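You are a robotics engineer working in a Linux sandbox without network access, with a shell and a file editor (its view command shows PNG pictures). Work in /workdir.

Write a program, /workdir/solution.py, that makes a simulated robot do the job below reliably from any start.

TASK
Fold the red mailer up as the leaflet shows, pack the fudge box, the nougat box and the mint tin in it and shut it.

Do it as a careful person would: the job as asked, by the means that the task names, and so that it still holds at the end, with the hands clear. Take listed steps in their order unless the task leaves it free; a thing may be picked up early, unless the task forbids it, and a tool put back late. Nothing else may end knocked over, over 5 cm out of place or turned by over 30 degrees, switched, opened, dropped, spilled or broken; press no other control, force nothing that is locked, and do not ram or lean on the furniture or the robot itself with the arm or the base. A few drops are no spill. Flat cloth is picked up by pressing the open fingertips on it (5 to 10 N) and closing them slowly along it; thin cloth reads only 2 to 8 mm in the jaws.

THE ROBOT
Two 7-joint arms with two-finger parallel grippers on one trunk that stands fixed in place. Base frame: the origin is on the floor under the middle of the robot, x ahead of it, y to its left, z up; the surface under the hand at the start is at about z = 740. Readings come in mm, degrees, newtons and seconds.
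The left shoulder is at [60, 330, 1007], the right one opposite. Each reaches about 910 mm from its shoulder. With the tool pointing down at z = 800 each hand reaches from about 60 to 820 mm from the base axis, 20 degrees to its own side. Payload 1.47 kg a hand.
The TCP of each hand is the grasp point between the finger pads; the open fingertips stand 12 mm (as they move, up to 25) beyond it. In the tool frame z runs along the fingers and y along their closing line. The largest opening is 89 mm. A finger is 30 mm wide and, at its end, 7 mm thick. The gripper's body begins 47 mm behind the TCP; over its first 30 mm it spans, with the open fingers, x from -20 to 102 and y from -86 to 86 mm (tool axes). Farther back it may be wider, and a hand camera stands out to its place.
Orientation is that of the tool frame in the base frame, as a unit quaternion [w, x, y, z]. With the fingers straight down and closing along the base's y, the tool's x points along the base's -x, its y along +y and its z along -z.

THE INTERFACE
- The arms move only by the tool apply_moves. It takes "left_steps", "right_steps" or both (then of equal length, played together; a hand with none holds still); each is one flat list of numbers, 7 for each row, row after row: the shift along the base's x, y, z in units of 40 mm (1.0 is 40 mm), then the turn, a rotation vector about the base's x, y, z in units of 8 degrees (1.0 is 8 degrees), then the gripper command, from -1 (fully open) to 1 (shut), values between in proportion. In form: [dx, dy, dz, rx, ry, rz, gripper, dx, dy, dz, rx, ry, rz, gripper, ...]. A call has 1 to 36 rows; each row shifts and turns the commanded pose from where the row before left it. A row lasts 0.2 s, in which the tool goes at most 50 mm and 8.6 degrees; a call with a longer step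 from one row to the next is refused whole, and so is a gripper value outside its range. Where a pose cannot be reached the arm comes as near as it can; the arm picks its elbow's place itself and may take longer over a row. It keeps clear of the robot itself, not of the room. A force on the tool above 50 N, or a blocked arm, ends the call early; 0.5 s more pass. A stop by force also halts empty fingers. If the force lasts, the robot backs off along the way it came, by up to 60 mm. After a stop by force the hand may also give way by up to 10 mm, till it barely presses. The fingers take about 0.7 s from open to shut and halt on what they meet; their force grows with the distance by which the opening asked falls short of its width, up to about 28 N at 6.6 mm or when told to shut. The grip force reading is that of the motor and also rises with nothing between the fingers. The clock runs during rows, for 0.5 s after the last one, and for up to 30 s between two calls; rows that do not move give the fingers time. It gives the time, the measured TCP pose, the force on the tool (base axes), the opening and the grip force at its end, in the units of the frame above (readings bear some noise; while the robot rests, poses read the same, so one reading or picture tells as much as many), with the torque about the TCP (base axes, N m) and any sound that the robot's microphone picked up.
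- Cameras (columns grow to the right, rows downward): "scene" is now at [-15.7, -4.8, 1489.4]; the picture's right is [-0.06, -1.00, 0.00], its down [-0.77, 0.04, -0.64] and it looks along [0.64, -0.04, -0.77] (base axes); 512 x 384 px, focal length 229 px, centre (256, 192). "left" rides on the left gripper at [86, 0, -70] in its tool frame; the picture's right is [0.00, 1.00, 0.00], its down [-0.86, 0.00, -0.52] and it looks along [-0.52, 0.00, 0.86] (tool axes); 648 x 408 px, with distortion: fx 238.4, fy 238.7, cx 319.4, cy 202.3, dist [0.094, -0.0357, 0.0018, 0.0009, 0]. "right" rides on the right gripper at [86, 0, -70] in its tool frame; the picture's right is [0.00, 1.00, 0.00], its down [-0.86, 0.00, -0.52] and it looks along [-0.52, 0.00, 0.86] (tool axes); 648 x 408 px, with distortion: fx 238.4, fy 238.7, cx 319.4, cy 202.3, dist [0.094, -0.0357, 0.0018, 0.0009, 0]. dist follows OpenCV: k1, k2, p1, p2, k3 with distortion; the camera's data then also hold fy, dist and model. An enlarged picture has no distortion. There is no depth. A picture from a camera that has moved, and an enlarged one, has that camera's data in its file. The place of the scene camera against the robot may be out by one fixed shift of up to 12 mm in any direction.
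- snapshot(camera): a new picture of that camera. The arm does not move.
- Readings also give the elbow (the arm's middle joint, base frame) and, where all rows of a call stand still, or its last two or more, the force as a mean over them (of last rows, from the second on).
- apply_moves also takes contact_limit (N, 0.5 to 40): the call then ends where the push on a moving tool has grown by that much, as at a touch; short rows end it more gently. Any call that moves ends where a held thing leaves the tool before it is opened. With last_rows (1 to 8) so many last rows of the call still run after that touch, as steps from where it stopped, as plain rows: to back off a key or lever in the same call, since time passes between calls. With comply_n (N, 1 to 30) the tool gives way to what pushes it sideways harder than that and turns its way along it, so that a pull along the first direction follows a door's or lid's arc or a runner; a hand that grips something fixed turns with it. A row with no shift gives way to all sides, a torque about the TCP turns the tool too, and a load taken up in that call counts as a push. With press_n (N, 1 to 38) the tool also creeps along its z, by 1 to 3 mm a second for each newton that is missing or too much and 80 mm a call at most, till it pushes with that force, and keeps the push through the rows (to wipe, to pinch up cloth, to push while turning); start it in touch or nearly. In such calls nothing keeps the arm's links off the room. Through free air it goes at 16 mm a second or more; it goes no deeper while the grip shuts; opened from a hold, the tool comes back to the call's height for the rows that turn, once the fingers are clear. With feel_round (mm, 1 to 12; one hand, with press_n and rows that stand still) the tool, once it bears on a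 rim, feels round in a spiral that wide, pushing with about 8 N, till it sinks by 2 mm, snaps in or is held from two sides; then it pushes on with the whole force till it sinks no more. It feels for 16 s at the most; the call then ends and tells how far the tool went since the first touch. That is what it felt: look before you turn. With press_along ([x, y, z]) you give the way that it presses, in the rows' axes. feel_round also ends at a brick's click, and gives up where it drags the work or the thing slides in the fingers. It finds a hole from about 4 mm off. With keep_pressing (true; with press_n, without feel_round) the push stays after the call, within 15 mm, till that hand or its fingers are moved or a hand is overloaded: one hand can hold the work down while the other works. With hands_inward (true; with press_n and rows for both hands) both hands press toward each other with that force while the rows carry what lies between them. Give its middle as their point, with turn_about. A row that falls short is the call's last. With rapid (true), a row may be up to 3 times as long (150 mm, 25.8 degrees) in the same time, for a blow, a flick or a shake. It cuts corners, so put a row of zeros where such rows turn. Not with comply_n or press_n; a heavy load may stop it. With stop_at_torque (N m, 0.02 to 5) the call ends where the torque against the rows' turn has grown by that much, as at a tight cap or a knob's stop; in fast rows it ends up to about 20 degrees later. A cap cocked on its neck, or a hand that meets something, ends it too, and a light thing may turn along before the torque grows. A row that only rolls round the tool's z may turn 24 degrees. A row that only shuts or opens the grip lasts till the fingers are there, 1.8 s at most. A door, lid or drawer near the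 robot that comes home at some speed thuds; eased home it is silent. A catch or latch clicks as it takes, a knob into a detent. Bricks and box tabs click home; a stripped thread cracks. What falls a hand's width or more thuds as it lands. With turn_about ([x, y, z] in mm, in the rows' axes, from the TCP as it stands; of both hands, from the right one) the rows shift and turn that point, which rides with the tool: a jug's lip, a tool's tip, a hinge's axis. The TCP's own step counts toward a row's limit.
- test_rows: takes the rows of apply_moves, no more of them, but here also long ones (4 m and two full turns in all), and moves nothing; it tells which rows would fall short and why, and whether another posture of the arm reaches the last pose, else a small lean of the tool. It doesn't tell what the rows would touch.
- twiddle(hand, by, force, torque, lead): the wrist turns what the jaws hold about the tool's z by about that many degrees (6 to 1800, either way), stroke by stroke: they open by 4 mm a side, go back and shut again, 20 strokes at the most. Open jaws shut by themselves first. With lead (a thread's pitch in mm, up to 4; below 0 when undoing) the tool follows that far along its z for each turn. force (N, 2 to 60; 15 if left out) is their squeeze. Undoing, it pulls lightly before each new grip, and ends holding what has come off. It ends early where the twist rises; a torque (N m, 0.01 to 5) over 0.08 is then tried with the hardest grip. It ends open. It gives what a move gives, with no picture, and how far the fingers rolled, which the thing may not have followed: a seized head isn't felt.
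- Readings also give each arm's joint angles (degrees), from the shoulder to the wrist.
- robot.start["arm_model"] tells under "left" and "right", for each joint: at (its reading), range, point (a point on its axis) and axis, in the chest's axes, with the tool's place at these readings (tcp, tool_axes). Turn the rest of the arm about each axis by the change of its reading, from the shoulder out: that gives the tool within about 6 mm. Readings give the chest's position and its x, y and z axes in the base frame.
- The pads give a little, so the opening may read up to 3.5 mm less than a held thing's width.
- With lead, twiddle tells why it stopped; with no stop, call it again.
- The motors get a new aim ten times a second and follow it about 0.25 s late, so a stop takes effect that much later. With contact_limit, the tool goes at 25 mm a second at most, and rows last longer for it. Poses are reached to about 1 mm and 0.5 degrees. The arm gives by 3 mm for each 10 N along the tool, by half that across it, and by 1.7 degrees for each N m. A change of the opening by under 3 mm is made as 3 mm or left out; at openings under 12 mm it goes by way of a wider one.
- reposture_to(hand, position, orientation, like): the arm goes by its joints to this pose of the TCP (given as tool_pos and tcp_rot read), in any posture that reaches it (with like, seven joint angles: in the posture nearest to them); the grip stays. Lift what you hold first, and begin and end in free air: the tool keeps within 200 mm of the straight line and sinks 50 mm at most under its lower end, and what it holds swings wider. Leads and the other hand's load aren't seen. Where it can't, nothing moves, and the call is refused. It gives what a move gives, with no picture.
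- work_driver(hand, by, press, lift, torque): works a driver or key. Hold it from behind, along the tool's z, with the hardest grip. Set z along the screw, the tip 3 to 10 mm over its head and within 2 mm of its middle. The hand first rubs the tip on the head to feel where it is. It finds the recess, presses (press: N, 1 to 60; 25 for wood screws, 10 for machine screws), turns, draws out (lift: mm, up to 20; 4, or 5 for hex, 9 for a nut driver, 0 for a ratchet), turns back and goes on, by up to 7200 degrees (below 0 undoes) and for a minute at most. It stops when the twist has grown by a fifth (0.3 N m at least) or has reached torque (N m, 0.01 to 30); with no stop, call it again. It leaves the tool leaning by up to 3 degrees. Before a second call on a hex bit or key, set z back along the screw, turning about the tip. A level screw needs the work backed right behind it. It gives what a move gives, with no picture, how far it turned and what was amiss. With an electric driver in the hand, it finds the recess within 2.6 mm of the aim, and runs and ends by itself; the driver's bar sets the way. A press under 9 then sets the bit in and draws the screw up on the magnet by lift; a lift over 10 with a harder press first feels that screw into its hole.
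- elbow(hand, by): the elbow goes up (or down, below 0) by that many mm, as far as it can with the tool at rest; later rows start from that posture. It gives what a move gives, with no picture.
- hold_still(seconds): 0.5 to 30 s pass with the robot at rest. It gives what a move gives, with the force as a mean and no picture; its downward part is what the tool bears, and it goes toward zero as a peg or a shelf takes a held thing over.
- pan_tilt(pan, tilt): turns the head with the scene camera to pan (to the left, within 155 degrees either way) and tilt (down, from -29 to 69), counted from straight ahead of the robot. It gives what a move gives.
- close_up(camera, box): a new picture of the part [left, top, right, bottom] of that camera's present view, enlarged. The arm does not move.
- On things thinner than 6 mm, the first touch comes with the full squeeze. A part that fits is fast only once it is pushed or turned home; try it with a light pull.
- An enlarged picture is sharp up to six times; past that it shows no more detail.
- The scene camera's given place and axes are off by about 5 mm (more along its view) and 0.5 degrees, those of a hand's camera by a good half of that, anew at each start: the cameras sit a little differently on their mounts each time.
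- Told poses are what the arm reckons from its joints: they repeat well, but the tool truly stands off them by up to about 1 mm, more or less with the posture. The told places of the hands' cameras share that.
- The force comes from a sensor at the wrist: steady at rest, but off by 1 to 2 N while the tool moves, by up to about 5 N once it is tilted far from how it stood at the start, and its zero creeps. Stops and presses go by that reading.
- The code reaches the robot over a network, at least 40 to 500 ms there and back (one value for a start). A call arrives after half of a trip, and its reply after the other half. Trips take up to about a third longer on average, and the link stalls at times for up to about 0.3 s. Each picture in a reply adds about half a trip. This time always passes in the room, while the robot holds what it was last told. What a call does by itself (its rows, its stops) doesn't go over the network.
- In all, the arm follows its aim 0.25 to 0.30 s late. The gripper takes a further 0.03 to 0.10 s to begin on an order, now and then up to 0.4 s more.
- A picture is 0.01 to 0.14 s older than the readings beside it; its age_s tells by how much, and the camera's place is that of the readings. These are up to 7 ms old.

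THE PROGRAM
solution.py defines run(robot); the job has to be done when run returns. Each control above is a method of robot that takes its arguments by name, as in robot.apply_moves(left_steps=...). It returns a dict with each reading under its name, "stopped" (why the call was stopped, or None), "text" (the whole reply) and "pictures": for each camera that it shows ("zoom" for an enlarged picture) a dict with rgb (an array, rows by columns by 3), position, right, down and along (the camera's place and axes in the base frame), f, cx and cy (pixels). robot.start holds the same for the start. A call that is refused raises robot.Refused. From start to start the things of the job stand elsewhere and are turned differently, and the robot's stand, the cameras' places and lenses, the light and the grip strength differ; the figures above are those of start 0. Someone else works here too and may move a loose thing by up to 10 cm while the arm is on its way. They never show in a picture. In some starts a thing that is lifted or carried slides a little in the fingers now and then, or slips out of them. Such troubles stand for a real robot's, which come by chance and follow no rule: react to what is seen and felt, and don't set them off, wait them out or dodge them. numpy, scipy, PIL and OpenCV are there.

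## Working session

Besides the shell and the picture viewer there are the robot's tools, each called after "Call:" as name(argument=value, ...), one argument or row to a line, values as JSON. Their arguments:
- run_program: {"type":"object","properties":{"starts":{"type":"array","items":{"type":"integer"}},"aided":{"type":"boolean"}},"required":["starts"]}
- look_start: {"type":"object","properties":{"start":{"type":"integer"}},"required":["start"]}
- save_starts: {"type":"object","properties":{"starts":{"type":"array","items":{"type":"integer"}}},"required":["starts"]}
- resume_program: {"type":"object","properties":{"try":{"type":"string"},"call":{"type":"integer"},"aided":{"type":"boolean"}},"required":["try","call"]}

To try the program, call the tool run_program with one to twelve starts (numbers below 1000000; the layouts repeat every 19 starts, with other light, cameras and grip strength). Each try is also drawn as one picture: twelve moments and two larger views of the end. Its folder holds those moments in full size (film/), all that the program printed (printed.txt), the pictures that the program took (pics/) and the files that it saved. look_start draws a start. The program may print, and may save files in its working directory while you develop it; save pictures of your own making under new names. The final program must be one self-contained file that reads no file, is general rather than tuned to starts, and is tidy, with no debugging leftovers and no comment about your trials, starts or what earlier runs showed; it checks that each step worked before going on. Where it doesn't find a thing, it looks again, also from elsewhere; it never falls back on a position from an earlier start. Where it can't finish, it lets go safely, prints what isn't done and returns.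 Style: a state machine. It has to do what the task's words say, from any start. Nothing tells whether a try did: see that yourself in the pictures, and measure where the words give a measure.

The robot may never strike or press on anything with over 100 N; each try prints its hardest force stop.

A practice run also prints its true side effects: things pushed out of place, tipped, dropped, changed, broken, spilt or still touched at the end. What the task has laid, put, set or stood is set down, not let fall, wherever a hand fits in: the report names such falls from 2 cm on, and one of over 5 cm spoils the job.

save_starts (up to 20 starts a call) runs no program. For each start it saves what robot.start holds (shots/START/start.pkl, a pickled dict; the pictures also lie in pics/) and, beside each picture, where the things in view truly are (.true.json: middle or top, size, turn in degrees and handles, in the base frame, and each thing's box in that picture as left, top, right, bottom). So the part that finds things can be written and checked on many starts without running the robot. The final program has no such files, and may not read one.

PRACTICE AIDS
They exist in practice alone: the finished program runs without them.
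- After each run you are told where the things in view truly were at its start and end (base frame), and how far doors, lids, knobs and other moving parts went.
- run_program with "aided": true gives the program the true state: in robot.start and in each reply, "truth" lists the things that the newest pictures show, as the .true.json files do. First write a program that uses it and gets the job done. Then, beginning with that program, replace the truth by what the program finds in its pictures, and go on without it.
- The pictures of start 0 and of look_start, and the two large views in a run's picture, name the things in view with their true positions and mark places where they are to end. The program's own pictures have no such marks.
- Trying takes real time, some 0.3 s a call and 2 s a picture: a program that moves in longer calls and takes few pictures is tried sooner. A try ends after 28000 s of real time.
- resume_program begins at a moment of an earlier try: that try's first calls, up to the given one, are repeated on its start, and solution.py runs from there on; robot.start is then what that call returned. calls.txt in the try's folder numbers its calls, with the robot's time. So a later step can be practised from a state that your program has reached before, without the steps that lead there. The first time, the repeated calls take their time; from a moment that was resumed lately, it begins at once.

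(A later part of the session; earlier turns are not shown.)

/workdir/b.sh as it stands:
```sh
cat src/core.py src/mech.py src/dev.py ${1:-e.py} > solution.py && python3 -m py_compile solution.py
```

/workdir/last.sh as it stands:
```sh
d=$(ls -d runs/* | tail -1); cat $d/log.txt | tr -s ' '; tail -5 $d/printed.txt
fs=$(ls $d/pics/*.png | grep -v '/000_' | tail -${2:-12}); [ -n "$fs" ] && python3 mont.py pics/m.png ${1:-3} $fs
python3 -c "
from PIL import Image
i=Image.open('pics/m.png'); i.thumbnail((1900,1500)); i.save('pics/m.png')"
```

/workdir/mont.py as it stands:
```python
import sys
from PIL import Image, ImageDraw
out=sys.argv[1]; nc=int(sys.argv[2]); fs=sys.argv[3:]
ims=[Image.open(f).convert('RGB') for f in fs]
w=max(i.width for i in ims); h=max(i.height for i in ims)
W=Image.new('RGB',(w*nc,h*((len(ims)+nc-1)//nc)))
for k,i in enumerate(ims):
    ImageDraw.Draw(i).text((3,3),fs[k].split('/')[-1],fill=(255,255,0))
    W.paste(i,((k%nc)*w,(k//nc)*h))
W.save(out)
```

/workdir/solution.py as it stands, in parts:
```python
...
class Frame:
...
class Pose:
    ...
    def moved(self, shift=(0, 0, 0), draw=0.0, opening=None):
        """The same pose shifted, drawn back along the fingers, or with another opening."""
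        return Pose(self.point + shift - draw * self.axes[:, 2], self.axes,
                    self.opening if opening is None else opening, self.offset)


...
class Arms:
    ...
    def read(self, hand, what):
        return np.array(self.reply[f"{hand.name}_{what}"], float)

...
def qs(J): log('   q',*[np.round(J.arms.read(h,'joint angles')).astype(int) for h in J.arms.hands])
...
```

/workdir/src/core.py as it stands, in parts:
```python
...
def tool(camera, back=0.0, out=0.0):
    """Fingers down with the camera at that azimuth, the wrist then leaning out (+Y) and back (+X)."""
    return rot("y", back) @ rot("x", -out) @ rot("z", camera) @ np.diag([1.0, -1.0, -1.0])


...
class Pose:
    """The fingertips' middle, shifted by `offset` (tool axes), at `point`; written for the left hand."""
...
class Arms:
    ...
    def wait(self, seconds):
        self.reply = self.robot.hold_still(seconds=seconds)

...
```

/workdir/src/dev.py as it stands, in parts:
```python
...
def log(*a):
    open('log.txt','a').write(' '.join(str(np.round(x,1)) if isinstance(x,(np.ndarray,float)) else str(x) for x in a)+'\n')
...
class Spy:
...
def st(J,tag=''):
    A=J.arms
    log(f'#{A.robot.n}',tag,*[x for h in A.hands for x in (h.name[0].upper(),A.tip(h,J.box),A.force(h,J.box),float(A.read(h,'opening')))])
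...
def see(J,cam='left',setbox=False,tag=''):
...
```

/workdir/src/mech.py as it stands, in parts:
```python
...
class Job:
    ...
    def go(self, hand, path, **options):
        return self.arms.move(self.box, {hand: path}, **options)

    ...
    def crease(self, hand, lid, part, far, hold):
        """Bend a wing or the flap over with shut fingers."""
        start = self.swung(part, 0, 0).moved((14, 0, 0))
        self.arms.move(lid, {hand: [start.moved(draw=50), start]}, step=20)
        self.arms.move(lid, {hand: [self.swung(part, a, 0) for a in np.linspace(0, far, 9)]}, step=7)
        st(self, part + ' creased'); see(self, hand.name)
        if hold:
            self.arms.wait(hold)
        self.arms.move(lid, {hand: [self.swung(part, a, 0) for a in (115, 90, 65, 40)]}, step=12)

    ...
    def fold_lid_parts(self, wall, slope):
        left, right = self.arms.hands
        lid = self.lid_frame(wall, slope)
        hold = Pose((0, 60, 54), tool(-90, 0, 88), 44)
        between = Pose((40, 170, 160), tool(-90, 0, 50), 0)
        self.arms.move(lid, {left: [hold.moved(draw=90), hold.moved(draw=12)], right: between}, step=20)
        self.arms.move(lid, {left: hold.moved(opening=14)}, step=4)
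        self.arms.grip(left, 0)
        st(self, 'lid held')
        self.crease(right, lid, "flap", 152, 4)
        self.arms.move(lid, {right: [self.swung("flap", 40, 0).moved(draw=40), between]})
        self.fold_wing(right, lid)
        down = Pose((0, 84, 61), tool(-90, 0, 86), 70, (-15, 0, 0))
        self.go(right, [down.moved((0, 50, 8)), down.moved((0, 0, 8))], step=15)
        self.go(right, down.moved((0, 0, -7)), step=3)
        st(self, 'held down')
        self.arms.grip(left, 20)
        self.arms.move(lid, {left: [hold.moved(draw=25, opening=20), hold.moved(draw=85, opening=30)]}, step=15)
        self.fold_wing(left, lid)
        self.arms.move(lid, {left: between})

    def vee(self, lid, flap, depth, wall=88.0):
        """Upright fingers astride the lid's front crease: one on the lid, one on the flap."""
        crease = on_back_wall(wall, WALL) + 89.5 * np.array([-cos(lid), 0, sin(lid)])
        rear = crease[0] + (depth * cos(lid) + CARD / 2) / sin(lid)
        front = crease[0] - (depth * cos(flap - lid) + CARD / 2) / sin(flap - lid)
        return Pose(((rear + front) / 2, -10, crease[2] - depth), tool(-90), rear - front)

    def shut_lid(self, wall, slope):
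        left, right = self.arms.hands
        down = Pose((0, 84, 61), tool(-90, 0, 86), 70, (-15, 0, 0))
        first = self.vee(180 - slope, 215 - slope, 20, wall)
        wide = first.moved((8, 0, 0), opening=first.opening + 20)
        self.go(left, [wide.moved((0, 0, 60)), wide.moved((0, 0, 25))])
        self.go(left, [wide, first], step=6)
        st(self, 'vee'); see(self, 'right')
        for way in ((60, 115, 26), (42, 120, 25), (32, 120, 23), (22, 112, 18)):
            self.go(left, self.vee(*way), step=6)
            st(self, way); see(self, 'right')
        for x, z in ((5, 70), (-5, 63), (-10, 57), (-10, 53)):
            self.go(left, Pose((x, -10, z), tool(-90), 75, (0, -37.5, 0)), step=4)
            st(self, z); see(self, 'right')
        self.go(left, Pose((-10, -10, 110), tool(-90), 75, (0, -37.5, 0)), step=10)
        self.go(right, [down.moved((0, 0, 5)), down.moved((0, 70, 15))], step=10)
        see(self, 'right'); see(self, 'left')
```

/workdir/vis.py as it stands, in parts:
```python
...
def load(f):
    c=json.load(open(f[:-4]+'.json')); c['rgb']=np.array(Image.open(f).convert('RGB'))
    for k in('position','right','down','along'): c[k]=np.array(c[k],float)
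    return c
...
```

```bash
cd /workdir && tail -50 runs/032_start4/log.txt | tr -s ' '; ls runs/032_start4/pics | tail -24 | grep png; sed -n '236,275p' runs/032_start4/calls.txt | cut -c1-160; cat runs/032_start4/printed.txt | tail
```

```text
#64 see off [0. 0. 1.] 0.0 tilt 0 lbe=89 liw=97 llw=9 low=90 lwt=82 rbe=89 rfe=89 riw=98 rlw=-0 row=90 rwt=81
89.3 -0.5
#67 lid held L [ 48.5 59.6 114.6] [-0.5 1.1 0.2] 2.8 R [ 91.3 169.3 219. ] [-0.1 0.1 0.5] 0.0
#68 JOINT right [ 165 -40 -111 93 -37 75 -29]
#69 flap creased L [ 49.5 59.9 114.1] [1. 1.2 0.1] 3.1 R [ 14.4 -12. 113.8] [-2.1 0. 3.5] 0.0
#70 see off [-1. -0. 4.] 0.0 tilt 3 bw=90 fw=90 liw=97 llw=0 low=90 lwt=82 lid=2 riw=98 rlw=-0 rwt=81 tf=143
#75 wing creased L [ 49.1 60.4 114.2] [ 0.2 2.3 -0.1] 2.8 R [ 11.4 44.6 112.5] [-0.3 1.8 0.7] 0.0
#76 see off [-1. 1. 3.] 0.0 tilt 2 liw=97 llw=1 lwt=82 lid=1 rbe=89 rfe=89 riw=98 rlw=137 row=90 rwt=81 tf=84
#80 see off [-1. -0. 3.] 0.0 tilt 2 liw=97 llw=0 low=90 lwt=82 lid=1 rbe=89 riw=98 rlw=70 row=90 rwt=81 tf=84
#81 wing L [ 48.9 60.5 114.2] [-0.1 2.6 0. ] 2.8 R [ 43.8 45.5 111.1] [-0.3 2.2 0.8] 12.4
#82 see off [-1. 1. 3.] 0.0 tilt 2 liw=97 llw=1 low=90 lwt=82 lid=1 rbe=89 riw=98 rlw=163 row=90 rwt=81 tf=84
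#85 see off [-1. -0. 3.] 0.0 tilt 2 bw=90 lfe=89 liw=97 llw=1 low=90 lwt=82 lid=1 rbe=89 rlw=95 rwt=81 tf=84
#87 held down L [ 48.5 59.9 114.2] [-1. 1.1 0. ] 2.8 R [-0.8 80.6 75.9] [-0.4 2.1 15.1] 70.1
#91 wing creased L [ 11.1 44.2 112.8] [-1.2 2.5 0. ] 0.0 R [-0.8 81. 75.7] [-0.4 1.8 14.6] 70.4
#92 see off [-2. 1. 4.] 1.0 tilt 1 liw=97 llw=144 low=90 lwt=82 lid=-0 rfe=90 riw=85 rlw=95 row=90 rwt=94 tf=84
#96 see off [-2. 2. 1.] 1.0 tilt 0 bw=89 fw=90 liw=97 llw=73 low=90 lwt=82 lid=-0 riw=85 rlw=95 row=90 rwt=94
#97 wing L [ 44.2 45.6 111.6] [-1.4 1.8 0. ] 13.3 R [-0.9 80.3 75.7] [ 0. 0.3 14.5] 70.1
#98 see off [-2. 1. 2.] 1.0 tilt 1 lbe=89 liw=97 llw=166 lwt=82 lid=-1 rfe=90 riw=85 rlw=95 row=90 rwt=94 tf=84
#101 see off [-1. 1. 1.] 1.0 tilt 0 bw=89 fw=90 llw=96 low=90 lwt=82 lid=-0 riw=85 rlw=95 row=90 rwt=94 tf=84
 q [100 -45 -90 123 6 51 -85] [ 96 -100 -117 141 -20 28 -101]
#103 see off [-2. 1. 1.] 1.0 tilt 0 bw=89 fw=90 liw=97 llw=96 lwt=82 lid=-0 riw=85 rlw=95 row=90 rwt=94 tf=84
#104 JOINT left [ 164 -30 -115 105 -30 65 -30]
#105 JOINT left [ 164 -32 -115 108 -32 62 -28]
#105 vee L [ 33.3 -10.7 128.1] [-0.4 -0.2 1.4] 31.6 R [-0.1 81.2 75.7] [ 0.6 0.6 14.2] 70.1
#106 see off [0. 0. 1.] 0.0 tilt 0 bw=89 fw=90 liw=97 llw=96 lwt=82 lid=3 riw=85 rlw=95 row=90 rwt=94 tf=126
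#107 (60, 115, 26) L [ 3.8 -10.9 112.1] [ 2.5 -1.1 2.9] 36.0 R [-0.1 81.2 75.7] [ 0.5 0.5 14.1] 70.1
#108 see off [0. 0. 1.] 0.0 tilt 0 bw=91 fw=90 liw=97 llw=96 lwt=82 lid=23 riw=85 rlw=95 row=90 rwt=94 tf=118
#109 (42, 120, 25) L [ -5.9 -11.5 97.3] [-0.5 1.2 6.6] 36.0 R [-0.1 81.2 75.7] [ 0.7 0.4 14. ] 70.1
#110 see off [0. 0. 1.] 0.0 tilt 0 bw=91 fw=90 liw=97 llw=96 lwt=82 lid=40 riw=85 rlw=95 row=90 rwt=94 tf=122
#111 JOINT left [ 164 -30 -115 118 -34 53 -23]
#111 (32, 120, 23) L [ -9.1 -11.6 86.8] [-0.9 0.7 7.2] 43.1 R [-0.1 81.2 75.7] [ 0.7 0.3 14. ] 70.1
#112 see off [0. 0. 1.] 0.0 tilt 0 bw=91 fw=90 liw=97 llw=96 lwt=82 lid=50 riw=85 rlw=95 row=90 rwt=94 tf=119
#113 JOINT left [ 164 -30 -116 119 -36 52 -22]
#113 (22, 112, 18) L [-10.4 -11.9 77.9] [0.5 0.8 6.6] 51.5 R [-0.1 81.2 75.7] [ 0.5 0.4 14.3] 70.1
#114 see off [0. 0. 1.] 0.0 tilt 0 bw=91 fw=90 liw=97 llw=96 lwt=82 lid=58 riw=85 rlw=95 row=90 rwt=94 tf=116
#115 JOINT left [ 164 -30 -115 123 -36 49 -19]
#115 70 L [-30.3 -11.5 72.1] [ 3.8 -0.2 3.1] 76.3 R [-0.1 81.2 75.7] [ 0.7 0.6 14.3] 70.1
#116 see off [0. 0. 1.] 0.0 tilt 0 bw=91 fw=90 liw=97 llw=96 lwt=82 lid=70 riw=85 rlw=95 row=90 rwt=94 tf=104
#117 JOINT left [ 164 -29 -115 125 -37 48 -18]
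#117 63 L [-41.2 -10.8 64.4] [2.8 0.3 3.4] 76.0 R [-0.1 81.2 75.7] [ 0.6 0.3 14.3] 70.1
#118 see off [0. 0. 1.] 0.0 tilt 0 bw=91 fw=90 liw=97 llw=96 lwt=82 lid=84 riw=85 rlw=95 row=90 rwt=94 tf=96
#119 JOINT left [ 165 -29 -117 126 -36 46 -18]
#119 57 L [-46.1 -10.7 58.7] [2.1 0.2 3.5] 76.0 R [-0.1 81.1 75.7] [ 0.7 0.1 14.1] 70.1
#120 see off [0. 0. 1.] 0.0 tilt 0 bw=91 fw=89 liw=97 llw=96 lwt=82 lid=91 riw=85 rlw=95 row=90 rwt=94 tf=89
#121 JOINT left [ 165 -30 -116 126 -38 46 -16]
#121 53 L [-45.7 -10.5 57.1] [2.3 3. 9.2] 76.9 R [-0.2 81.2 75.7] [ 0.3 0.2 14.3] 70.1
#122 see off [0. 0. 1.] 0.0 tilt 0 bw=91 fw=89 liw=97 llw=96 lwt=82 lid=92 riw=85 rlw=95 row=90 rwt=94 tf=88
#125 see off [0. 0. 1.] 0.0 tilt 0 bw=91 fw=89 liw=97 llw=96 lwt=82 lid=70 riw=85 rlw=95 row=90 rwt=94 tf=104
#126 see off [0. 0. 1.] 0.0 tilt 0 bw=91 fw=89 llw=96 lwt=82 lid=70 rfe=89 riw=85 rlw=95 row=90 rwt=94 tf=104
#127 see off [0. 0. 1.] 0.0 tilt 0 bw=91 fw=89 llw=96 lwt=82 lid=70 rfe=89 riw=85 rlw=95 row=90 rwt=94 tf=104
243_right.png
245_right.png
247_right.png
249_right.png
251_right.png
253_right.png
255_right.png
257_right.png
259_right.png
262_right.png
263_left.png
264_zoom.png
```

View /workdir/runs/032_start4/film.png

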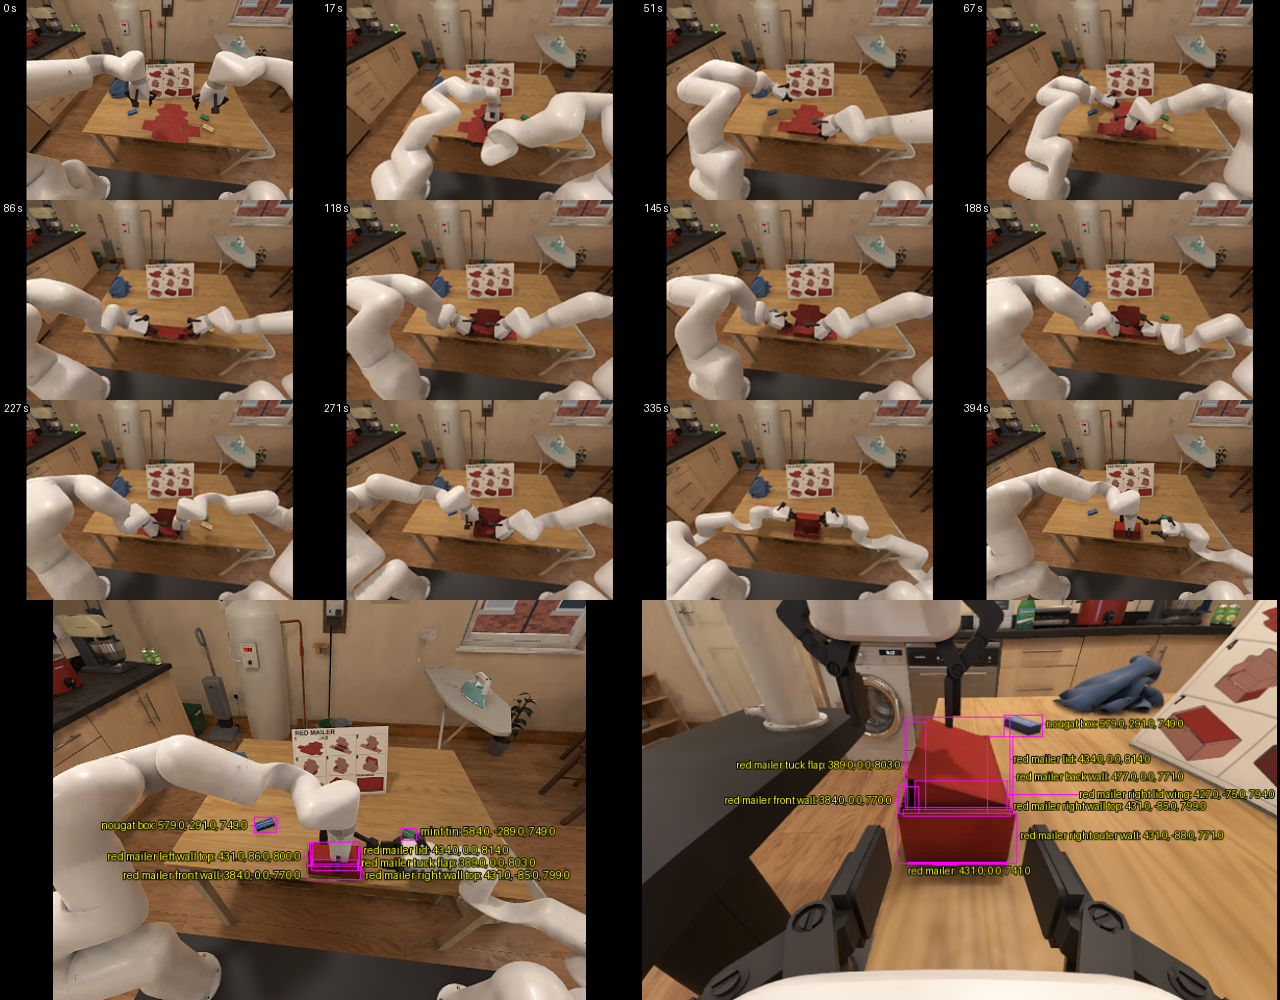

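```bash
cd /workdir && sed -n '218,226p' runs/032_start4/calls.txt | cut -c1-200; cat > e.py <<'EOF'
def run(robot):
    try: main(robot)
    except Trouble as e: log('TROUBLE',e)
def main(robot):
    J=Job(Spy(robot)); A=J.arms; T=A.robot.T; L,R=A.left,A.right
    see(J,'right',setbox=True); st(J)
    log(json.dumps(T['red mailer lid'])); log(json.dumps(T['red mailer tuck flap'])); log(json.dumps(T['red mailer']))
    P=lambda x,z: Pose((x,-10,z),tool(-90),75,(0,-37.5,0))
    J.go(L,[P(-10,61),P(-36,61)],step=4); st(J)
    for z in (58,55,52):
        J.go(L,P(-36,z),step=2); st(J,z)
    see(J,'right')
    A.wait(30); st(J); see(J,'right')
    J.go(L,P(-36,95),step=2); st(J); see(J,'right')
    A.wait(10); see(J,'right')
EOF
bash b.sh
```

```text
218 387.2 s apply_moves
219 387.2 s snapshot
220 388.2 s apply_moves
221 388.3 s snapshot
222 389.1 s apply_moves
223 389.2 s snapshot
224 391.0 s apply_moves
225 393.6 s apply_moves
226 393.7 s snapshot
```

Call:
resume_program(
  try="032_start4",
  call=222,
  aided=true,
)

```text
start 4: the program ran to its end; ended at 441 s after 12 calls; force stops 0; side effects: gift box right roll is still touched; picture: runs/033_start4/film.png
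truly, at the start (base frame, mm): red mailer middle [467.0, -27.0, 741.0], turned -93.0 degrees; fudge box middle [488.0, -294.0, 750.0], turned -120.0 degrees; red mailer inside top [471.0, -28.0, 743.0], turned -93.0 degrees; nougat box middle [579.0, 291.0, 749.0], turned 122.0 degrees; mint tin middle [584.0, -289.0, 749.0], turned -118.0 degrees; red mailer left inner wall middle [476.0, 154.0, 741.0], turned to -0.0 degrees (shut 90.0, open 0.0); red mailer left wall top middle [474.0, 122.0, 741.0], turned to -0.0 degrees (shut 90.0, open 0.0); red mailer left outer wall middle [473.0, 90.0, 741.0], turned to -0.0 degrees (shut 90.0, open 0.0); red mailer left front ear middle [398.0, 81.0, 741.0], turned to -0.0 degrees (shut 90.0, open 0.0); red mailer right inner wall middle [458.0, -209.0, 741.0], turned to -0.0 degrees (shut 90.0, open 0.0); red mailer right wall top middle [460.0, -177.0, 741.0], turned to -0.0 degrees (shut 90.0, open 0.0); red mailer right outer wall middle [461.0, -145.0, 741.0], turned to -0.0 degrees (shut 90.0, open 0.0); red mailer right front ear middle [388.0, -129.0, 741.0], turned to -0.0 degrees (shut 90.0, open 0.0); red mailer left back ear middle [546.0, 74.0, 741.0], turned to 0.0 degrees (shut 90.0, open 0.0); red mailer right back ear middle [536.0, -136.0, 741.0], turned to 0.0 degrees (shut 90.0, open 0.0); red mailer front wall middle [392.0, -24.0, 741.0], turned to -0.0 degrees (shut 90.0, open 0.0)
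truly, at the end (base frame, mm): red mailer middle [431.0, 0.0, 741.0], turned -90.0 degrees; fudge box middle [505.0, -287.0, 750.0], turned -117.0 degrees; red mailer inside top [435.0, 0.0, 743.0], turned -90.0 degrees; nougat box middle [579.0, 291.0, 749.0], turned 122.0 degrees; mint tin middle [584.0, -289.0, 749.0], turned -118.0 degrees; red mailer right wall top middle [430.0, -84.0, 799.0], turned to 94.3 degrees (shut 90.0, open 0.0); red mailer right lid wing middle [429.0, -75.0, 784.0], turned to 94.8 degrees (shut 90.0, open 0.0); red mailer right outer wall middle [430.0, -88.0, 771.0], turned to 90.1 degrees (shut 90.0, open 0.0); red mailer right inner wall middle [430.0, -81.0, 771.0], turned to 85.0 degrees (shut 90.0, open 0.0); red mailer right front ear middle [404.0, -85.0, 769.0], turned to 89.5 degrees (shut 90.0, open 0.0); red mailer right back ear middle [456.0, -85.0, 769.0], turned to 89.5 degrees (shut 90.0, open 0.0); red mailer tuck flap middle [387.0, 0.0, 785.0], turned to 96.6 degrees (shut 90.0, open 0.0); red mailer front wall middle [384.0, 0.0, 770.0], turned to 89.3 degrees (shut 90.0, open 0.0); red mailer lid middle [431.0, 0.0, 805.0], turned to 82.1 degrees (shut 90.0, open 0.0); red mailer back wall middle [477.0, 0.0, 771.0], turned to 91.0 degrees (shut 90.0, open 0.0); red mailer left lid wing middle [429.0, 75.0, 784.0], turned to 95.9 degrees (shut 90.0, open 0.0)
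truly, parts that move: red mailer left inner wall turns from 90 (shut) to 0 (open) degrees: -0 at the start, -0 to 100.9 on the way, 97 at the end; red mailer left wall top turns from 90 (shut) to 0 (open) degrees: -0 at the start, -0 to 89.4 on the way, 82.2 at the end; red mailer left outer wall turns from 90 (shut) to 0 (open) degrees: -0 at the start, -0 to 90.4 on the way, 89.6 at the end; red mailer left front ear turns from 90 (shut) to 0 (open) degrees: -0 at the start, -0 to 148.1 on the way, 89.4 at the end; red mailer right inner wall turns from 90 (shut) to 0 (open) degrees: -0 at the start, -0 to 110.1 on the way, 85 at the end; red mailer right wall top turns from 90 (shut) to 0 (open) degrees: -0 at the start, -0.3 to 94.3 on the way, 94.3 at the end; red mailer right outer wall turns from 90 (shut) to 0 (open) degrees: -0 at the start, -0.1 to 90.5 on the way, 90.1 at the end; red mailer right front ear turns from 90 (shut) to 0 (open) degrees: -0 at the start, -0 to 150.8 on the way, 89.5 at the end
```

```bash
cd /workdir; cat runs/033_start4/log.txt | tr -s ' '; grep -c . runs/033_start4/calls.txt
```

```text
#1 see off [431. 0. 1.] 0.0 tilt 0 bw=91 fw=89 llw=96 lid=92 rbe=89 rfe=89 riw=85 rlw=95 row=90 rwt=94 tf=88
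#1 L [-45.5 -10.7 57.1] [2.3 3. 9.2] 76.9 R [-0.1 81.2 75.4] [ 0.3 0.2 14.3] 70.1
{"name": "red mailer lid", "centre": [431.0, 0.0, 797.0], "moves": "turns", "axis": [0.0, -1.0, 0.0], "pivot": [476.0, 0.0, 799.0], "now": 91.5, "shut_open": [90.0, 0.0]}
{"name": "red mailer tuck flap", "centre": [387.0, 1.0, 770.0], "handles": [[387.0, 1.0, 752.0]], "moves": "turns", "axis": [0.0, -1.0, 0.0], "pivot": [387.0, 1.0, 795.0], "now": 88.1, "shut_open": [90.0, 0.0]}
{"name": "red mailer", "centre": [431.0, 0.0, 741.0], "size": [176.0, 93.0, 3.0], "yaw": -90.0, "tilt": 0, "foot_top_z": [740.0, 743.0]}
#2 L [-75.5 -9.9 57.2] [1.3 0.5 2.2] 75.6 R [-0.1 81.2 75.4] [ 0.5 0.7 14.1] 70.1
#3 58 L [-74.7 -10. 56.7] [0.9 1.8 5.5] 76.0 R [-0.1 81.2 75.4] [ 0.5 0.3 14.2] 70.1
#4 JOINT left [ 163 -28 -113 130 -37 45 -14]
#4 55 L [-72.9 -10.4 55. ] [2.8 3.3 8.8] 77.2 R [-0.1 81.2 75.4] [ 0.3 0.5 14.3] 70.1
#5 JOINT left [ 163 -28 -114 130 -38 45 -14]
#5 52 L [-71.1 -10.2 54.3] [ 4.5 3.2 10.9] 77.5 R [-0.1 81.2 75.4] [ 0.4 0.3 14.4] 70.1
#6 see off [0. 0. 1.] 0.0 tilt 0 fw=89 lfe=89 llw=96 lid=92 rbe=89 rfe=89 riw=85 rlw=95 row=90 rwt=94 tf=88
#7 L [-71.3 -10.4 54.1] [ 4.5 2.3 10.6] 77.5 R [-0.4 81.1 75.4] [-0.3 0.8 13.9] 70.1
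#8 see off [0. 0. 1.] 0.0 tilt 0 fw=89 lfe=89 llw=96 lid=92 rbe=89 rfe=89 riw=85 rlw=95 row=90 rwt=94 tf=88
#9 L [-76.2 -9.9 91.7] [ 0. 0.2 -0.3] 75.3 R [-0.4 81. 75.4] [ 0. 0.2 13.9] 70.1
#10 see off [0. 0. 1.] 0.0 tilt 0 bw=91 fw=89 llw=96 lid=82 rbe=90 rfe=90 riw=85 rlw=95 row=90 rwt=94 tf=96
#12 see off [0. 0. 1.] 0.0 tilt 0 bw=91 fw=89 llw=96 lid=82 rbe=90 rfe=90 riw=85 rlw=95 row=90 rwt=94 tf=97
234
```

```bash
cd /workdir
python3 - <<'EOF'
s=open('src/mech.py').read()
s=s.replace('self.crease(right, lid, "flap", 152, 4)','self.crease(right, lid, "flap", 120, 0)')
s=s.replace('''for a in (115, 90, 65, 40)]}, step=12)''','''for a in np.linspace(far, 40, 5)[1:]]}, step=12)''')
a=s.index('        first = self.vee(180 - slope')
s=s[:a]+'''        first = self.vee(180 - slope, 202 - slope, 12, wall)
        wide = first.moved((10, 0, 0), opening=first.opening + 16)
        self.go(left, [wide.moved((0, 0, 80)), wide.moved((0, 0, 45))])
        self.go(left, [wide, first], step=6)
        st(self, 'vee'); see(self, 'right')
        for way in ((65, 108, 22), (46, 113, 28), (35, 115, 28), (24, 110, 20)):
            self.go(left, self.vee(*way), step=6)
            st(self, way); see(self, 'right')
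        for x, z in ((5, 70), (-10, 63), (-20, 53)):
            self.go(left, Pose((x, -10, z), tool(-90), 75, (0, -37.5, 0)), step=4)
            st(self, z); see(self, 'right')
        for hold in (0, 10, 20):
            self.go(left, Pose((-20, -10, 53), tool(-90), 75, (0, -37.5, 0)), step=4)
            if hold: self.arms.wait(hold)
            self.go(left, Pose((-20, -10, 90), tool(-90), 75, (0, -37.5, 0)), step=4)
            see(self, 'right', tag=hold)
        self.go(right, [down.moved((0, 0, 5)), down.moved((0, 70, 15))], step=10)
        see(self, 'right'); see(self, 'left')
'''
open('src/mech.py','w').write(s)
EOF
cat > e.py <<'EOF'
def run(robot):
    try: main(robot)
    except Trouble as e: log('TROUBLE',e)
def main(robot):
    J=Job(Spy(robot)); A=J.arms; T=A.robot.T; L,R=A.left,A.right
    J.box=Frame((431+2,-1.5,740)); see(J,'left',setbox=True); see(J,'right',setbox=True)
    bw=89.3; lid=-0.5
    J.fold_lid_parts(bw,bw+lid); qs(J)
    see(J,'right',setbox=True)
    bw=T['red mailer back wall']['now']
    J.shut_lid(bw,bw+T['red mailer lid']['now'])
EOF
bash b.sh; python3 - <<'EOF'
exec(open('/workdir/solution.py').read())
J=Job.__new__(Job)
for w in ((91,113,12),(65, 108, 22), (46, 113, 28), (35, 115, 28), (24, 110, 20)):
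    p=J.vee(*w); print(w,p.point.round(1),round(p.opening,1))
EOF
```

```text
(91, 113, 12) [ 34.1 -10.  136.7] 34.1
(65, 108, 22) [  3.8 -10.  118.3] 37.1
(46, 113, 28) [ -5.9 -10.   95.6] 42.0
(35, 115, 28) [ -6.8 -10.   82.5] 48.4
(24, 110, 20) [-10.6 -10.   75.6] 50.6
```

Call:
resume_program(
  try="032_start4",
  call=165,
  aided=true,
)

```text
start 4: the program ran to its end; ended at 435 s after 71 calls; force stops 0; side effects: none; picture: runs/034_start4/film.png
truly, at the start (base frame, mm): red mailer middle [467.0, -27.0, 741.0], turned -93.0 degrees; fudge box middle [488.0, -294.0, 750.0], turned -120.0 degrees; red mailer inside top [471.0, -28.0, 743.0], turned -93.0 degrees; nougat box middle [579.0, 291.0, 749.0], turned 122.0 degrees; mint tin middle [584.0, -289.0, 749.0], turned -118.0 degrees; red mailer left inner wall middle [476.0, 154.0, 741.0], turned to -0.0 degrees (shut 90.0, open 0.0); red mailer left wall top middle [474.0, 122.0, 741.0], turned to -0.0 degrees (shut 90.0, open 0.0); red mailer left outer wall middle [473.0, 90.0, 741.0], turned to -0.0 degrees (shut 90.0, open 0.0); red mailer left front ear middle [398.0, 81.0, 741.0], turned to -0.0 degrees (shut 90.0, open 0.0); red mailer right inner wall middle [458.0, -209.0, 741.0], turned to -0.0 degrees (shut 90.0, open 0.0); red mailer right wall top middle [460.0, -177.0, 741.0], turned to -0.0 degrees (shut 90.0, open 0.0); red mailer right outer wall middle [461.0, -145.0, 741.0], turned to -0.0 degrees (shut 90.0, open 0.0); red mailer right front ear middle [388.0, -129.0, 741.0], turned to -0.0 degrees (shut 90.0, open 0.0); red mailer left back ear middle [546.0, 74.0, 741.0], turned to 0.0 degrees (shut 90.0, open 0.0); red mailer right back ear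 middle [536.0, -136.0, 741.0], turned to 0.0 degrees (shut 90.0, open 0.0); red mailer front wall middle [392.0, -24.0, 741.0], turned to -0.0 degrees (shut 90.0, open 0.0)
truly, at the end (base frame, mm): red mailer middle [431.0, 0.0, 741.0], turned -90.0 degrees; nougat box middle [579.0, 291.0, 749.0], turned 122.0 degrees; mint tin middle [584.0, -289.0, 749.0], turned -118.0 degrees; red mailer lid middle [431.0, 0.0, 797.0], turned to 91.5 degrees (shut 90.0, open 0.0); red mailer front wall middle [384.0, 0.0, 770.0], turned to 89.2 degrees (shut 90.0, open 0.0); red mailer tuck flap middle [387.0, 0.0, 770.0], turned to 88.0 degrees (shut 90.0, open 0.0); red mailer right wall top middle [431.0, -85.0, 799.0], turned to 90.7 degrees (shut 90.0, open 0.0); red mailer right outer wall middle [431.0, -88.0, 771.0], turned to 89.5 degrees (shut 90.0, open 0.0); red mailer right inner wall middle [431.0, -81.0, 771.0], turned to 88.6 degrees (shut 90.0, open 0.0); red mailer right front ear middle [404.0, -85.0, 769.0], turned to 89.4 degrees (shut 90.0, open 0.0); red mailer right lid wing middle [432.0, -75.0, 777.0], turned to 94.3 degrees (shut 90.0, open 0.0); red mailer left wall top middle [431.0, 86.0, 800.0], turned to 82.3 degrees (shut 90.0, open 0.0); red mailer left front ear middle [404.0, 86.0, 769.0], turned to 89.4 degrees (shut 90.0, open 0.0); red mailer back wall middle [477.0, 1.0, 771.0], turned to 91.2 degrees (shut 90.0, open 0.0); red mailer left inner wall middle [431.0, 82.0, 772.0], turned to 97.0 degrees (shut 90.0, open 0.0); red mailer left outer wall middle [431.0, 89.0, 771.0], turned to 89.6 degrees (shut 90.0, open 0.0)
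truly, parts that move: red mailer left inner wall turns from 90 (shut) to 0 (open) degrees: -0 at the start, -0 to 100.9 on the way, 97 at the end; red mailer left wall top turns from 90 (shut) to 0 (open) degrees: -0 at the start, -0 to 89.4 on the way, 82.3 at the end; red mailer left outer wall turns from 90 (shut) to 0 (open) degrees: -0 at the start, -0 to 90.4 on the way, 89.6 at the end; red mailer left front ear turns from 90 (shut) to 0 (open) degrees: -0 at the start, -0 to 148.1 on the way, 89.4 at the end; red mailer right inner wall turns from 90 (shut) to 0 (open) degrees: -0 at the start, -0 to 110.1 on the way, 88.6 at the end; red mailer right wall top turns from 90 (shut) to 0 (open) degrees: -0 at the start, -0.3 to 90.7 on the way, 90.7 at the end; red mailer right outer wall turns from 90 (shut) to 0 (open) degrees: -0 at the start, -0.1 to 90.5 on the way, 89.5 at the end; red mailer right front ear turns from 90 (shut) to 0 (open) degrees: -0 at the start, -0 to 150.8 on the way, 89.4 at the end
```

```bash
cd /workdir; bash last.sh 4 12 | cut -c1-170
```

```text
#1 see off [0. 0.5 1. ] -1.0 tilt 0 lbe=89 liw=97 llw=9 low=90 lwt=82 rbe=89 rfe=89 riw=98 rlw=-0 row=90 rwt=81
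#2 see off [0. 0. 1.] 0.0 tilt 0 lbe=89 liw=97 llw=9 low=90 lwt=82 rbe=89 rfe=89 riw=98 rlw=-0 row=90 rwt=81
#5 lid held L [ 47.9 60.6 113.3] [-0.4 0.9 0.2] 2.8 R [ 91.1 170. 218.2] [-0.2 0.3 0.3] 0.0
#6 JOINT right [ 165 -39 -112 93 -36 75 -29]
#7 flap creased L [ 48.1 60.3 113.2] [-1. 0.5 0. ] 3.1 R [ 9.5 -11.4 135.8] [0. 0.3 3.6] 0.0
#8 see off [-3. 0.9 4. ] -1.0 tilt 3 bw=90 lbe=89 lfe=89 liw=97 llw=2 low=90 lwt=82 lid=2 rlw=-0 rwt=81 tf=114
#12 wing creased L [ 48.4 60.9 113.2] [0.1 2.4 0.6] 2.8 R [ 11.7 45.4 111.6] [-0.3 1.7 0.8] 0.0
#13 see off [-1. 1. 3.] 0.0 tilt 2 lbe=89 llw=1 lwt=82 lid=1 rbe=89 rfe=89 riw=98 rlw=137 row=90 rwt=81 tf=58
#17 see off [-1. -0. 3.] 0.0 tilt 2 lbe=89 liw=97 llw=0 low=90 lwt=82 lid=1 rbe=89 rlw=70 row=90 rwt=81 tf=58
#18 wing L [ 48.2 60.9 113.2] [-0. 2.8 0.1] 2.8 R [ 43.7 46.7 111.2] [-0.2 1.9 0.6] 12.4
#19 see off [-1. 1. 3.] 0.0 tilt 1 lbe=89 liw=97 llw=1 lwt=82 lid=1 rbe=89 riw=98 rlw=162 row=90 rwt=81 tf=58
#22 see off [-1. -0. 3.] 0.0 tilt 1 bw=90 lbe=89 lfe=89 liw=97 llw=1 low=90 lwt=82 lid=1 rlw=94 rwt=81 tf=58
#24 held down L [ 48. 60.4 113.3] [-0.8 1.3 -0.2] 2.8 R [-0.9 82. 76. ] [-0.2 1.8 15.5] 70.4
#28 wing creased L [ 10.8 44.9 111.7] [-1. 2.3 0. ] 0.0 R [-1. 82. 75.8] [-0.3 1.6 15.2] 70.4
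#29 see off [-2. 2. 2.] 1.0 tilt 1 liw=97 llw=144 low=90 lwt=82 lid=-0 rbe=90 rfe=90 riw=89 rlw=94 row=90 rwt=90
#33 see off [-2. 2. 1.] 1.0 tilt 0 lbe=89 liw=97 llw=74 low=90 lwt=82 rbe=90 rfe=90 riw=89 rlw=94 row=90 rwt=90
#34 wing L [ 43.5 46.1 110.4] [-1.5 1.9 -0.1] 12.1 R [-0.8 81.4 75.6] [-0.1 0.7 15. ] 70.1
#35 see off [-2. 2. 2.] 1.0 tilt 0 lbe=89 llw=166 lwt=82 lid=-2 rbe=90 rfe=90 riw=89 rlw=94 row=90 rwt=90 tf=57
#38 see off [-2. 2. 1.] 1.0 tilt 0 bw=89 fw=90 llw=96 lwt=82 lid=-0 rbe=90 rfe=90 riw=89 rlw=94 row=90 rwt=90
 q [100 -45 -90 123 7 50 -86] [ 96 -101 -117 141 -20 28 -101]
#40 see off [-2. 2. 2.] 1.0 tilt 0 bw=89 fw=90 llw=96 lid=-0 rbe=90 rfe=90 riw=89 rlw=94 row=90 rwt=91 tf=57
#41 JOINT left [ 164 -27 -115 103 -26 67 -33]
#42 vee L [ 32. -10.6 136.4] [-0.9 1.5 3.4] 34.1 R [-0.1 83.2 75.6] [ 0.5 0.4 14.8] 70.1
#43 see off [0. 0. 1.] 0.0 tilt 0 bw=89 fw=90 llw=96 lid=6 rbe=90 rfe=90 riw=89 rlw=94 row=90 rwt=91 tf=112
#44 (65, 108, 22) L [ 3.7 -10.2 118.4] [ 0.5 -0.1 3.1] 38.1 R [-0.1 83.2 75.6] [ 0.4 0.2 14.8] 70.1
#45 see off [0. 0. 1.] 0.0 tilt 0 bw=91 fw=90 llw=96 lid=20 rbe=90 rfe=90 riw=89 rlw=94 row=90 rwt=91 tf=110
#46 (46, 113, 28) L [ -5.5 -11. 98.3] [-0.7 0.6 7.5] 44.0 R [-0.1 83.2 75.6] [ 0.7 0.4 15. ] 70.1
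#47 see off [0. 0. 1.] 0.0 tilt 0 bw=91 fw=90 llw=96 lid=36 rbe=90 rfe=90 riw=89 rlw=94 row=90 rwt=91 tf=114
#48 (35, 115, 28) L [ -6.3 -11.4 86.8] [-0.7 1.3 9.2] 50.5 R [-0.1 83.2 75.6] [ 0.7 0.2 14.9] 70.1
#49 see off [0. 0. 1.] 0.0 tilt 0 bw=91 fw=90 llw=96 lid=44 rbe=90 rfe=90 riw=89 rlw=94 row=90 rwt=91 tf=116
#50 (24, 110, 20) L [ -9.9 -11.5 79.3] [-0.1 1.6 8.2] 50.5 R [-0.1 83.2 75.6] [ 0.6 0.1 14.9] 70.1
#51 see off [0. 0. 1.] 0.0 tilt 0 bw=91 fw=90 llw=96 lid=56 rbe=90 rfe=90 riw=89 rlw=94 row=90 rwt=91 tf=117
#52 JOINT left [ 163 -30 -115 123 -37 49 -19]
#52 70 L [-29.7 -10.9 71.3] [ 4.3 -0.5 3.6] 76.3 R [-0.1 83.1 75.6] [ 0.5 0.3 15. ] 70.1
#53 see off [0. 0. 1.] 0.0 tilt 0 bw=91 fw=89 llw=96 lid=70 rbe=90 rfe=90 riw=89 rlw=94 row=90 rwt=91 tf=104
#54 JOINT left [ 163 -29 -114 126 -37 47 -17]
#54 63 L [-45.5 -10. 63.8] [2.8 0.4 3.7] 76.0 R [-0.2 83.1 75.6] [ 0.6 0.3 15.1] 70.1
#55 see off [0. 0. 1.] 0.0 tilt 0 bw=91 fw=89 llw=96 lid=84 rbe=90 rfe=90 riw=89 rlw=94 row=90 rwt=91 tf=95
#56 JOINT left [ 164 -29 -115 128 -38 45 -15]
#56 53 L [-53.6 -10.5 56.9] [4.4 1.4 8.1] 77.2 R [-0.3 83.1 75.6] [ 0.7 0.3 15.4] 70.1
#57 see off [0. 0. 1.] 0.0 tilt 0 fw=89 lfe=89 llw=96 lid=92 rbe=90 rfe=90 riw=89 rlw=94 row=90 rwt=91 tf=88
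#58 JOINT left [ 164 -29 -115 128 -38 45 -15]
#60 see 0 off [0. 0. 1.] 0.0 tilt 0 bw=91 fw=89 lwt=82 lid=92 rbe=90 rfe=90 riw=89 rlw=94 row=90 rwt=91 tf=88
#61 JOINT left [ 164 -29 -115 128 -38 46 -15]
#64 see 10 off [0. 0. 1.] 0.0 tilt 0 bw=91 fw=89 lwt=82 lid=92 rbe=90 rfe=90 riw=89 rlw=94 row=90 rwt=91 tf=88
#65 JOINT left [ 164 -28 -115 128 -38 45 -15]
#68 see 20 off [0. 0. 1.] 0.0 tilt 0 bw=91 fw=89 lwt=82 lid=92 rbe=90 rfe=90 riw=89 rlw=94 row=90 rwt=91 tf=88
#70 see off [ 0. -1. 1.] 0.0 tilt 0 fw=89 llw=96 lwt=82 lid=92 rbe=89 rfe=89 riw=89 rlw=94 row=90 rwt=91 tf=88
#71 see off [ 0. -1. 1.] 0.0 tilt 0 fw=89 llw=96 lwt=82 lid=92 rbe=89 rfe=89 riw=89 rlw=94 row=90 rwt=91 tf=88
```

```bash
cd /workdir; cat vis.py off.py lay.py; ls shots/4 shots/4/pics; python3 -c "
import pickle
s=pickle.load(open('shots/4/start.pkl','rb')); print(s.keys()); print(s['arm_model']); print({k:(v if k!='rgb' else v.shape) for k,v in s['pictures']['left'].items()})"
```

```text
import json,numpy as np,cv2
from PIL import Image
def load(f):
    c=json.load(open(f[:-4]+'.json')); c['rgb']=np.array(Image.open(f).convert('RGB'))
    for k in('position','right','down','along'): c[k]=np.array(c[k],float)
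    return c
def proj(c,P):
    d=P-c['position']; z=d@c['along']; x=d@c['right']/z; y=d@c['down']/z
    if 'dist' in c:
        k1,k2,p1,p2,k3=c['dist']; r2=x*x+y*y; k=1+k1*r2+k2*r2*r2+k3*r2**3
        x,y=x*k+2*p1*x*y+p2*(r2+2*x*x), y*k+p1*(r2+2*y*y)+2*p2*x*y
        x=np.where(r2>3,1e3,x)
    return np.stack([c['f']*x+c['cx'],c.get('fy',c['f'])*y+c['cy']],-1)
def rect(c,o,th,z=743,xr=(-130,270),yr=(-230,230),s=3):
    X,Y=np.meshgrid(np.arange(xr[1],xr[0],-1/s),np.arange(yr[1],yr[0],-1/s),indexing='ij')
    t=np.radians(th)
    P=np.stack([o[0]+X*np.cos(t)-Y*np.sin(t),o[1]+X*np.sin(t)+Y*np.cos(t),X*0+z],-1)
    uv=proj(c,P).astype(np.float32)-0.5
    return cv2.remap(c['rgb'],uv[...,0],uv[...,1],cv2.INTER_CUBIC)
exec(open('src/core.py').read()); exec(open('src/mech.py').read()); exec(open('src/dev.py').read())
L,R=Hand('left',1),Hand('right',-1); F0=Frame()
def gap(pl,pr): return round(hand_gap(L.target(pl,F0),R.target(pr,F0)),1)
def low(p):
    t=L.target(p,F0); B=hand_boxes(t[2]); return round((box_pts(B[[2,3,6,7,8,9,10,11,12,13]])@t[1].T+t[0])[:,2].min(),1)
import json,glob,numpy as np,cv2
from vis import *
E=[425,265,468,412,375,478,268,388,315,360,420,262,428,378,315,412,320,268,378]
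ims=[]
for s in range(19):
    T={}
    for f in glob.glob(f'shots/{s}/pics/*.true.json'):
        for t in json.load(open(f))['things']: T[t['name']]=t
    c=load(f'shots/{s}/pics/000_scene.png')
    m=T['red mailer']; o=m['centre']
    im=rect(c,(0,0),0,741,(200,1000),(-550,550),0.35).copy()
    ims.append(im); cv2.putText(im,str(s),(5,20),0,.7,(255,255,0),2)
    print(s,o[:2],m['yaw']+90,'edge',E[s],[(n[:3],int(T[n]['centre'][0]-E[s]),int(T[n]['centre'][1]-o[1]),int(T[n]['yaw'])) for n in('nougat box','fudge box','mint tin') if n in T],[ (n,t.get('centre')) for n,t in T.items() if 'mailer' not in n and n not in('nougat box','fudge box','mint tin')] if s<2 else '')
ims.append(ims[0]*0)
cv2.imwrite('pics/m.png',np.vstack([np.hstack(ims[i:i+4]) for i in range(0,20,4)])[...,::-1])
shots/4:
pics
start.pkl

shots/4/pics:
000_left.json
000_left.png
000_left.true.json
000_right.json
000_right.png
000_right.true.json
000_scene.json
000_scene.png
000_scene.true.json
dict_keys(['stopped', 'text', 'clock', 'left_tool_pos', 'left_tcp_rot', 'left_ft_force', 'left_moment', 'left_opening', 'left_grasp_force', 'left_joint angles', 'left_elbow', 'right_tool_pos', 'right_tcp_rot', 'right_ft_force', 'right_moment', 'right_opening', 'right_grasp_force', 'right_joint angles', 'right_elbow', 'chest position', 'chest axes', 'head pan, tilt', 'pictures', 'arm_model'])
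{'left': {'at': [39.85, -12.2, -13.37, 120.74, -2.95, 71.16, -152.3], 'range': [[-175.0, 175.0], [-116.0, 118.0], [-175.0, 175.0], [-3.0, 181.0], [-175.0, 175.0], [-95.0, 178.0], [-175.0, 175.0]], 'point': [[60.0, 330.0, 0.0], [60.0, 330.0, 0.0], [12.5, 369.7, 286.4], [58.6, 347.0, 297.2], [369.5, 188.2, 259.9], [369.5, 188.2, 259.9], [436.8, 152.8, 162.9]], 'axis': [[0.0, 0.0, -1.0], [0.6407, 0.7678, 0.0], [0.1623, -0.1354, -0.9774], [0.4498, 0.8918, -0.0489], [-0.8378, 0.4402, 0.3228], [0.4651, 0.8853, -0.0002], [0.0, 0.0002, 1.0]], 'slides': [False, False, False, False, False, False, False], 'tcp': [436.8, 152.8, 13.1], 'tool_axes': [[-1.0, 0.0002, 0.0], [0.0002, 1.0, -0.0002], [0.0, -0.0002, -1.0]]}, 'right': {'at': [80.69, -29.76, -48.18, 122.57, -22.15, 79.12, -138.93], 'range': [[-175.0, 175.0], [-116.0, 118.0], [-175.0, 175.0], [-3.0, 181.0], [-175.0, 175.0], [-95.0, 178.0], [-175.0, 175.0]], 'point': [[60.0, -330.0, 0.0], [60.0, -330.0, 0.0], [36.5, -473.5, 254.4], [80.0, -449.9, 271.7], [363.5, -242.7, 277.7], [363.5, -242.7, 277.7], [420.9, -192.9, 180.7]], 'axis': [[0.0, 0.0, 1.0], [-0.9868, 0.1618, 0.0], [-0.0803, -0.4899, 0.8681], [-0.5533, 0.7463, 0.37], [0.7419, 0.6435, -0.1884], [-0.6553, 0.7554, -0.0004], [0.0005, 0.0, -1.0]], 'slides': [False, False, False, False, False, False, False], 'tcp': [421.0, -192.9, 30.9], 'tool_axes': [[-1.0, 0.0023, -0.0005], [0.0023, 1.0, 0.0], [0.0005, 0.0, -1.0]]}}
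{'position': array([ 351.3,  152.2, 1090.3]), 'right': array([-4.0e-04,  1.0e+00,  1.3e-03]), 'down': array([ 8.555e-01, -3.000e-04,  5.177e-01]), 'along': array([ 0.5177,  0.0013, -0.8555]), 'f': 238.4, 'cx': 319.4, 'cy': 202.3, 'fy': 238.7, 'dist': array([ 0.094 , -0.0357,  0.0018,  0.0009,  0.    ]), 'model': 'radial', 'age_s': 0.112, 'rgb': (408, 648, 3)}
```

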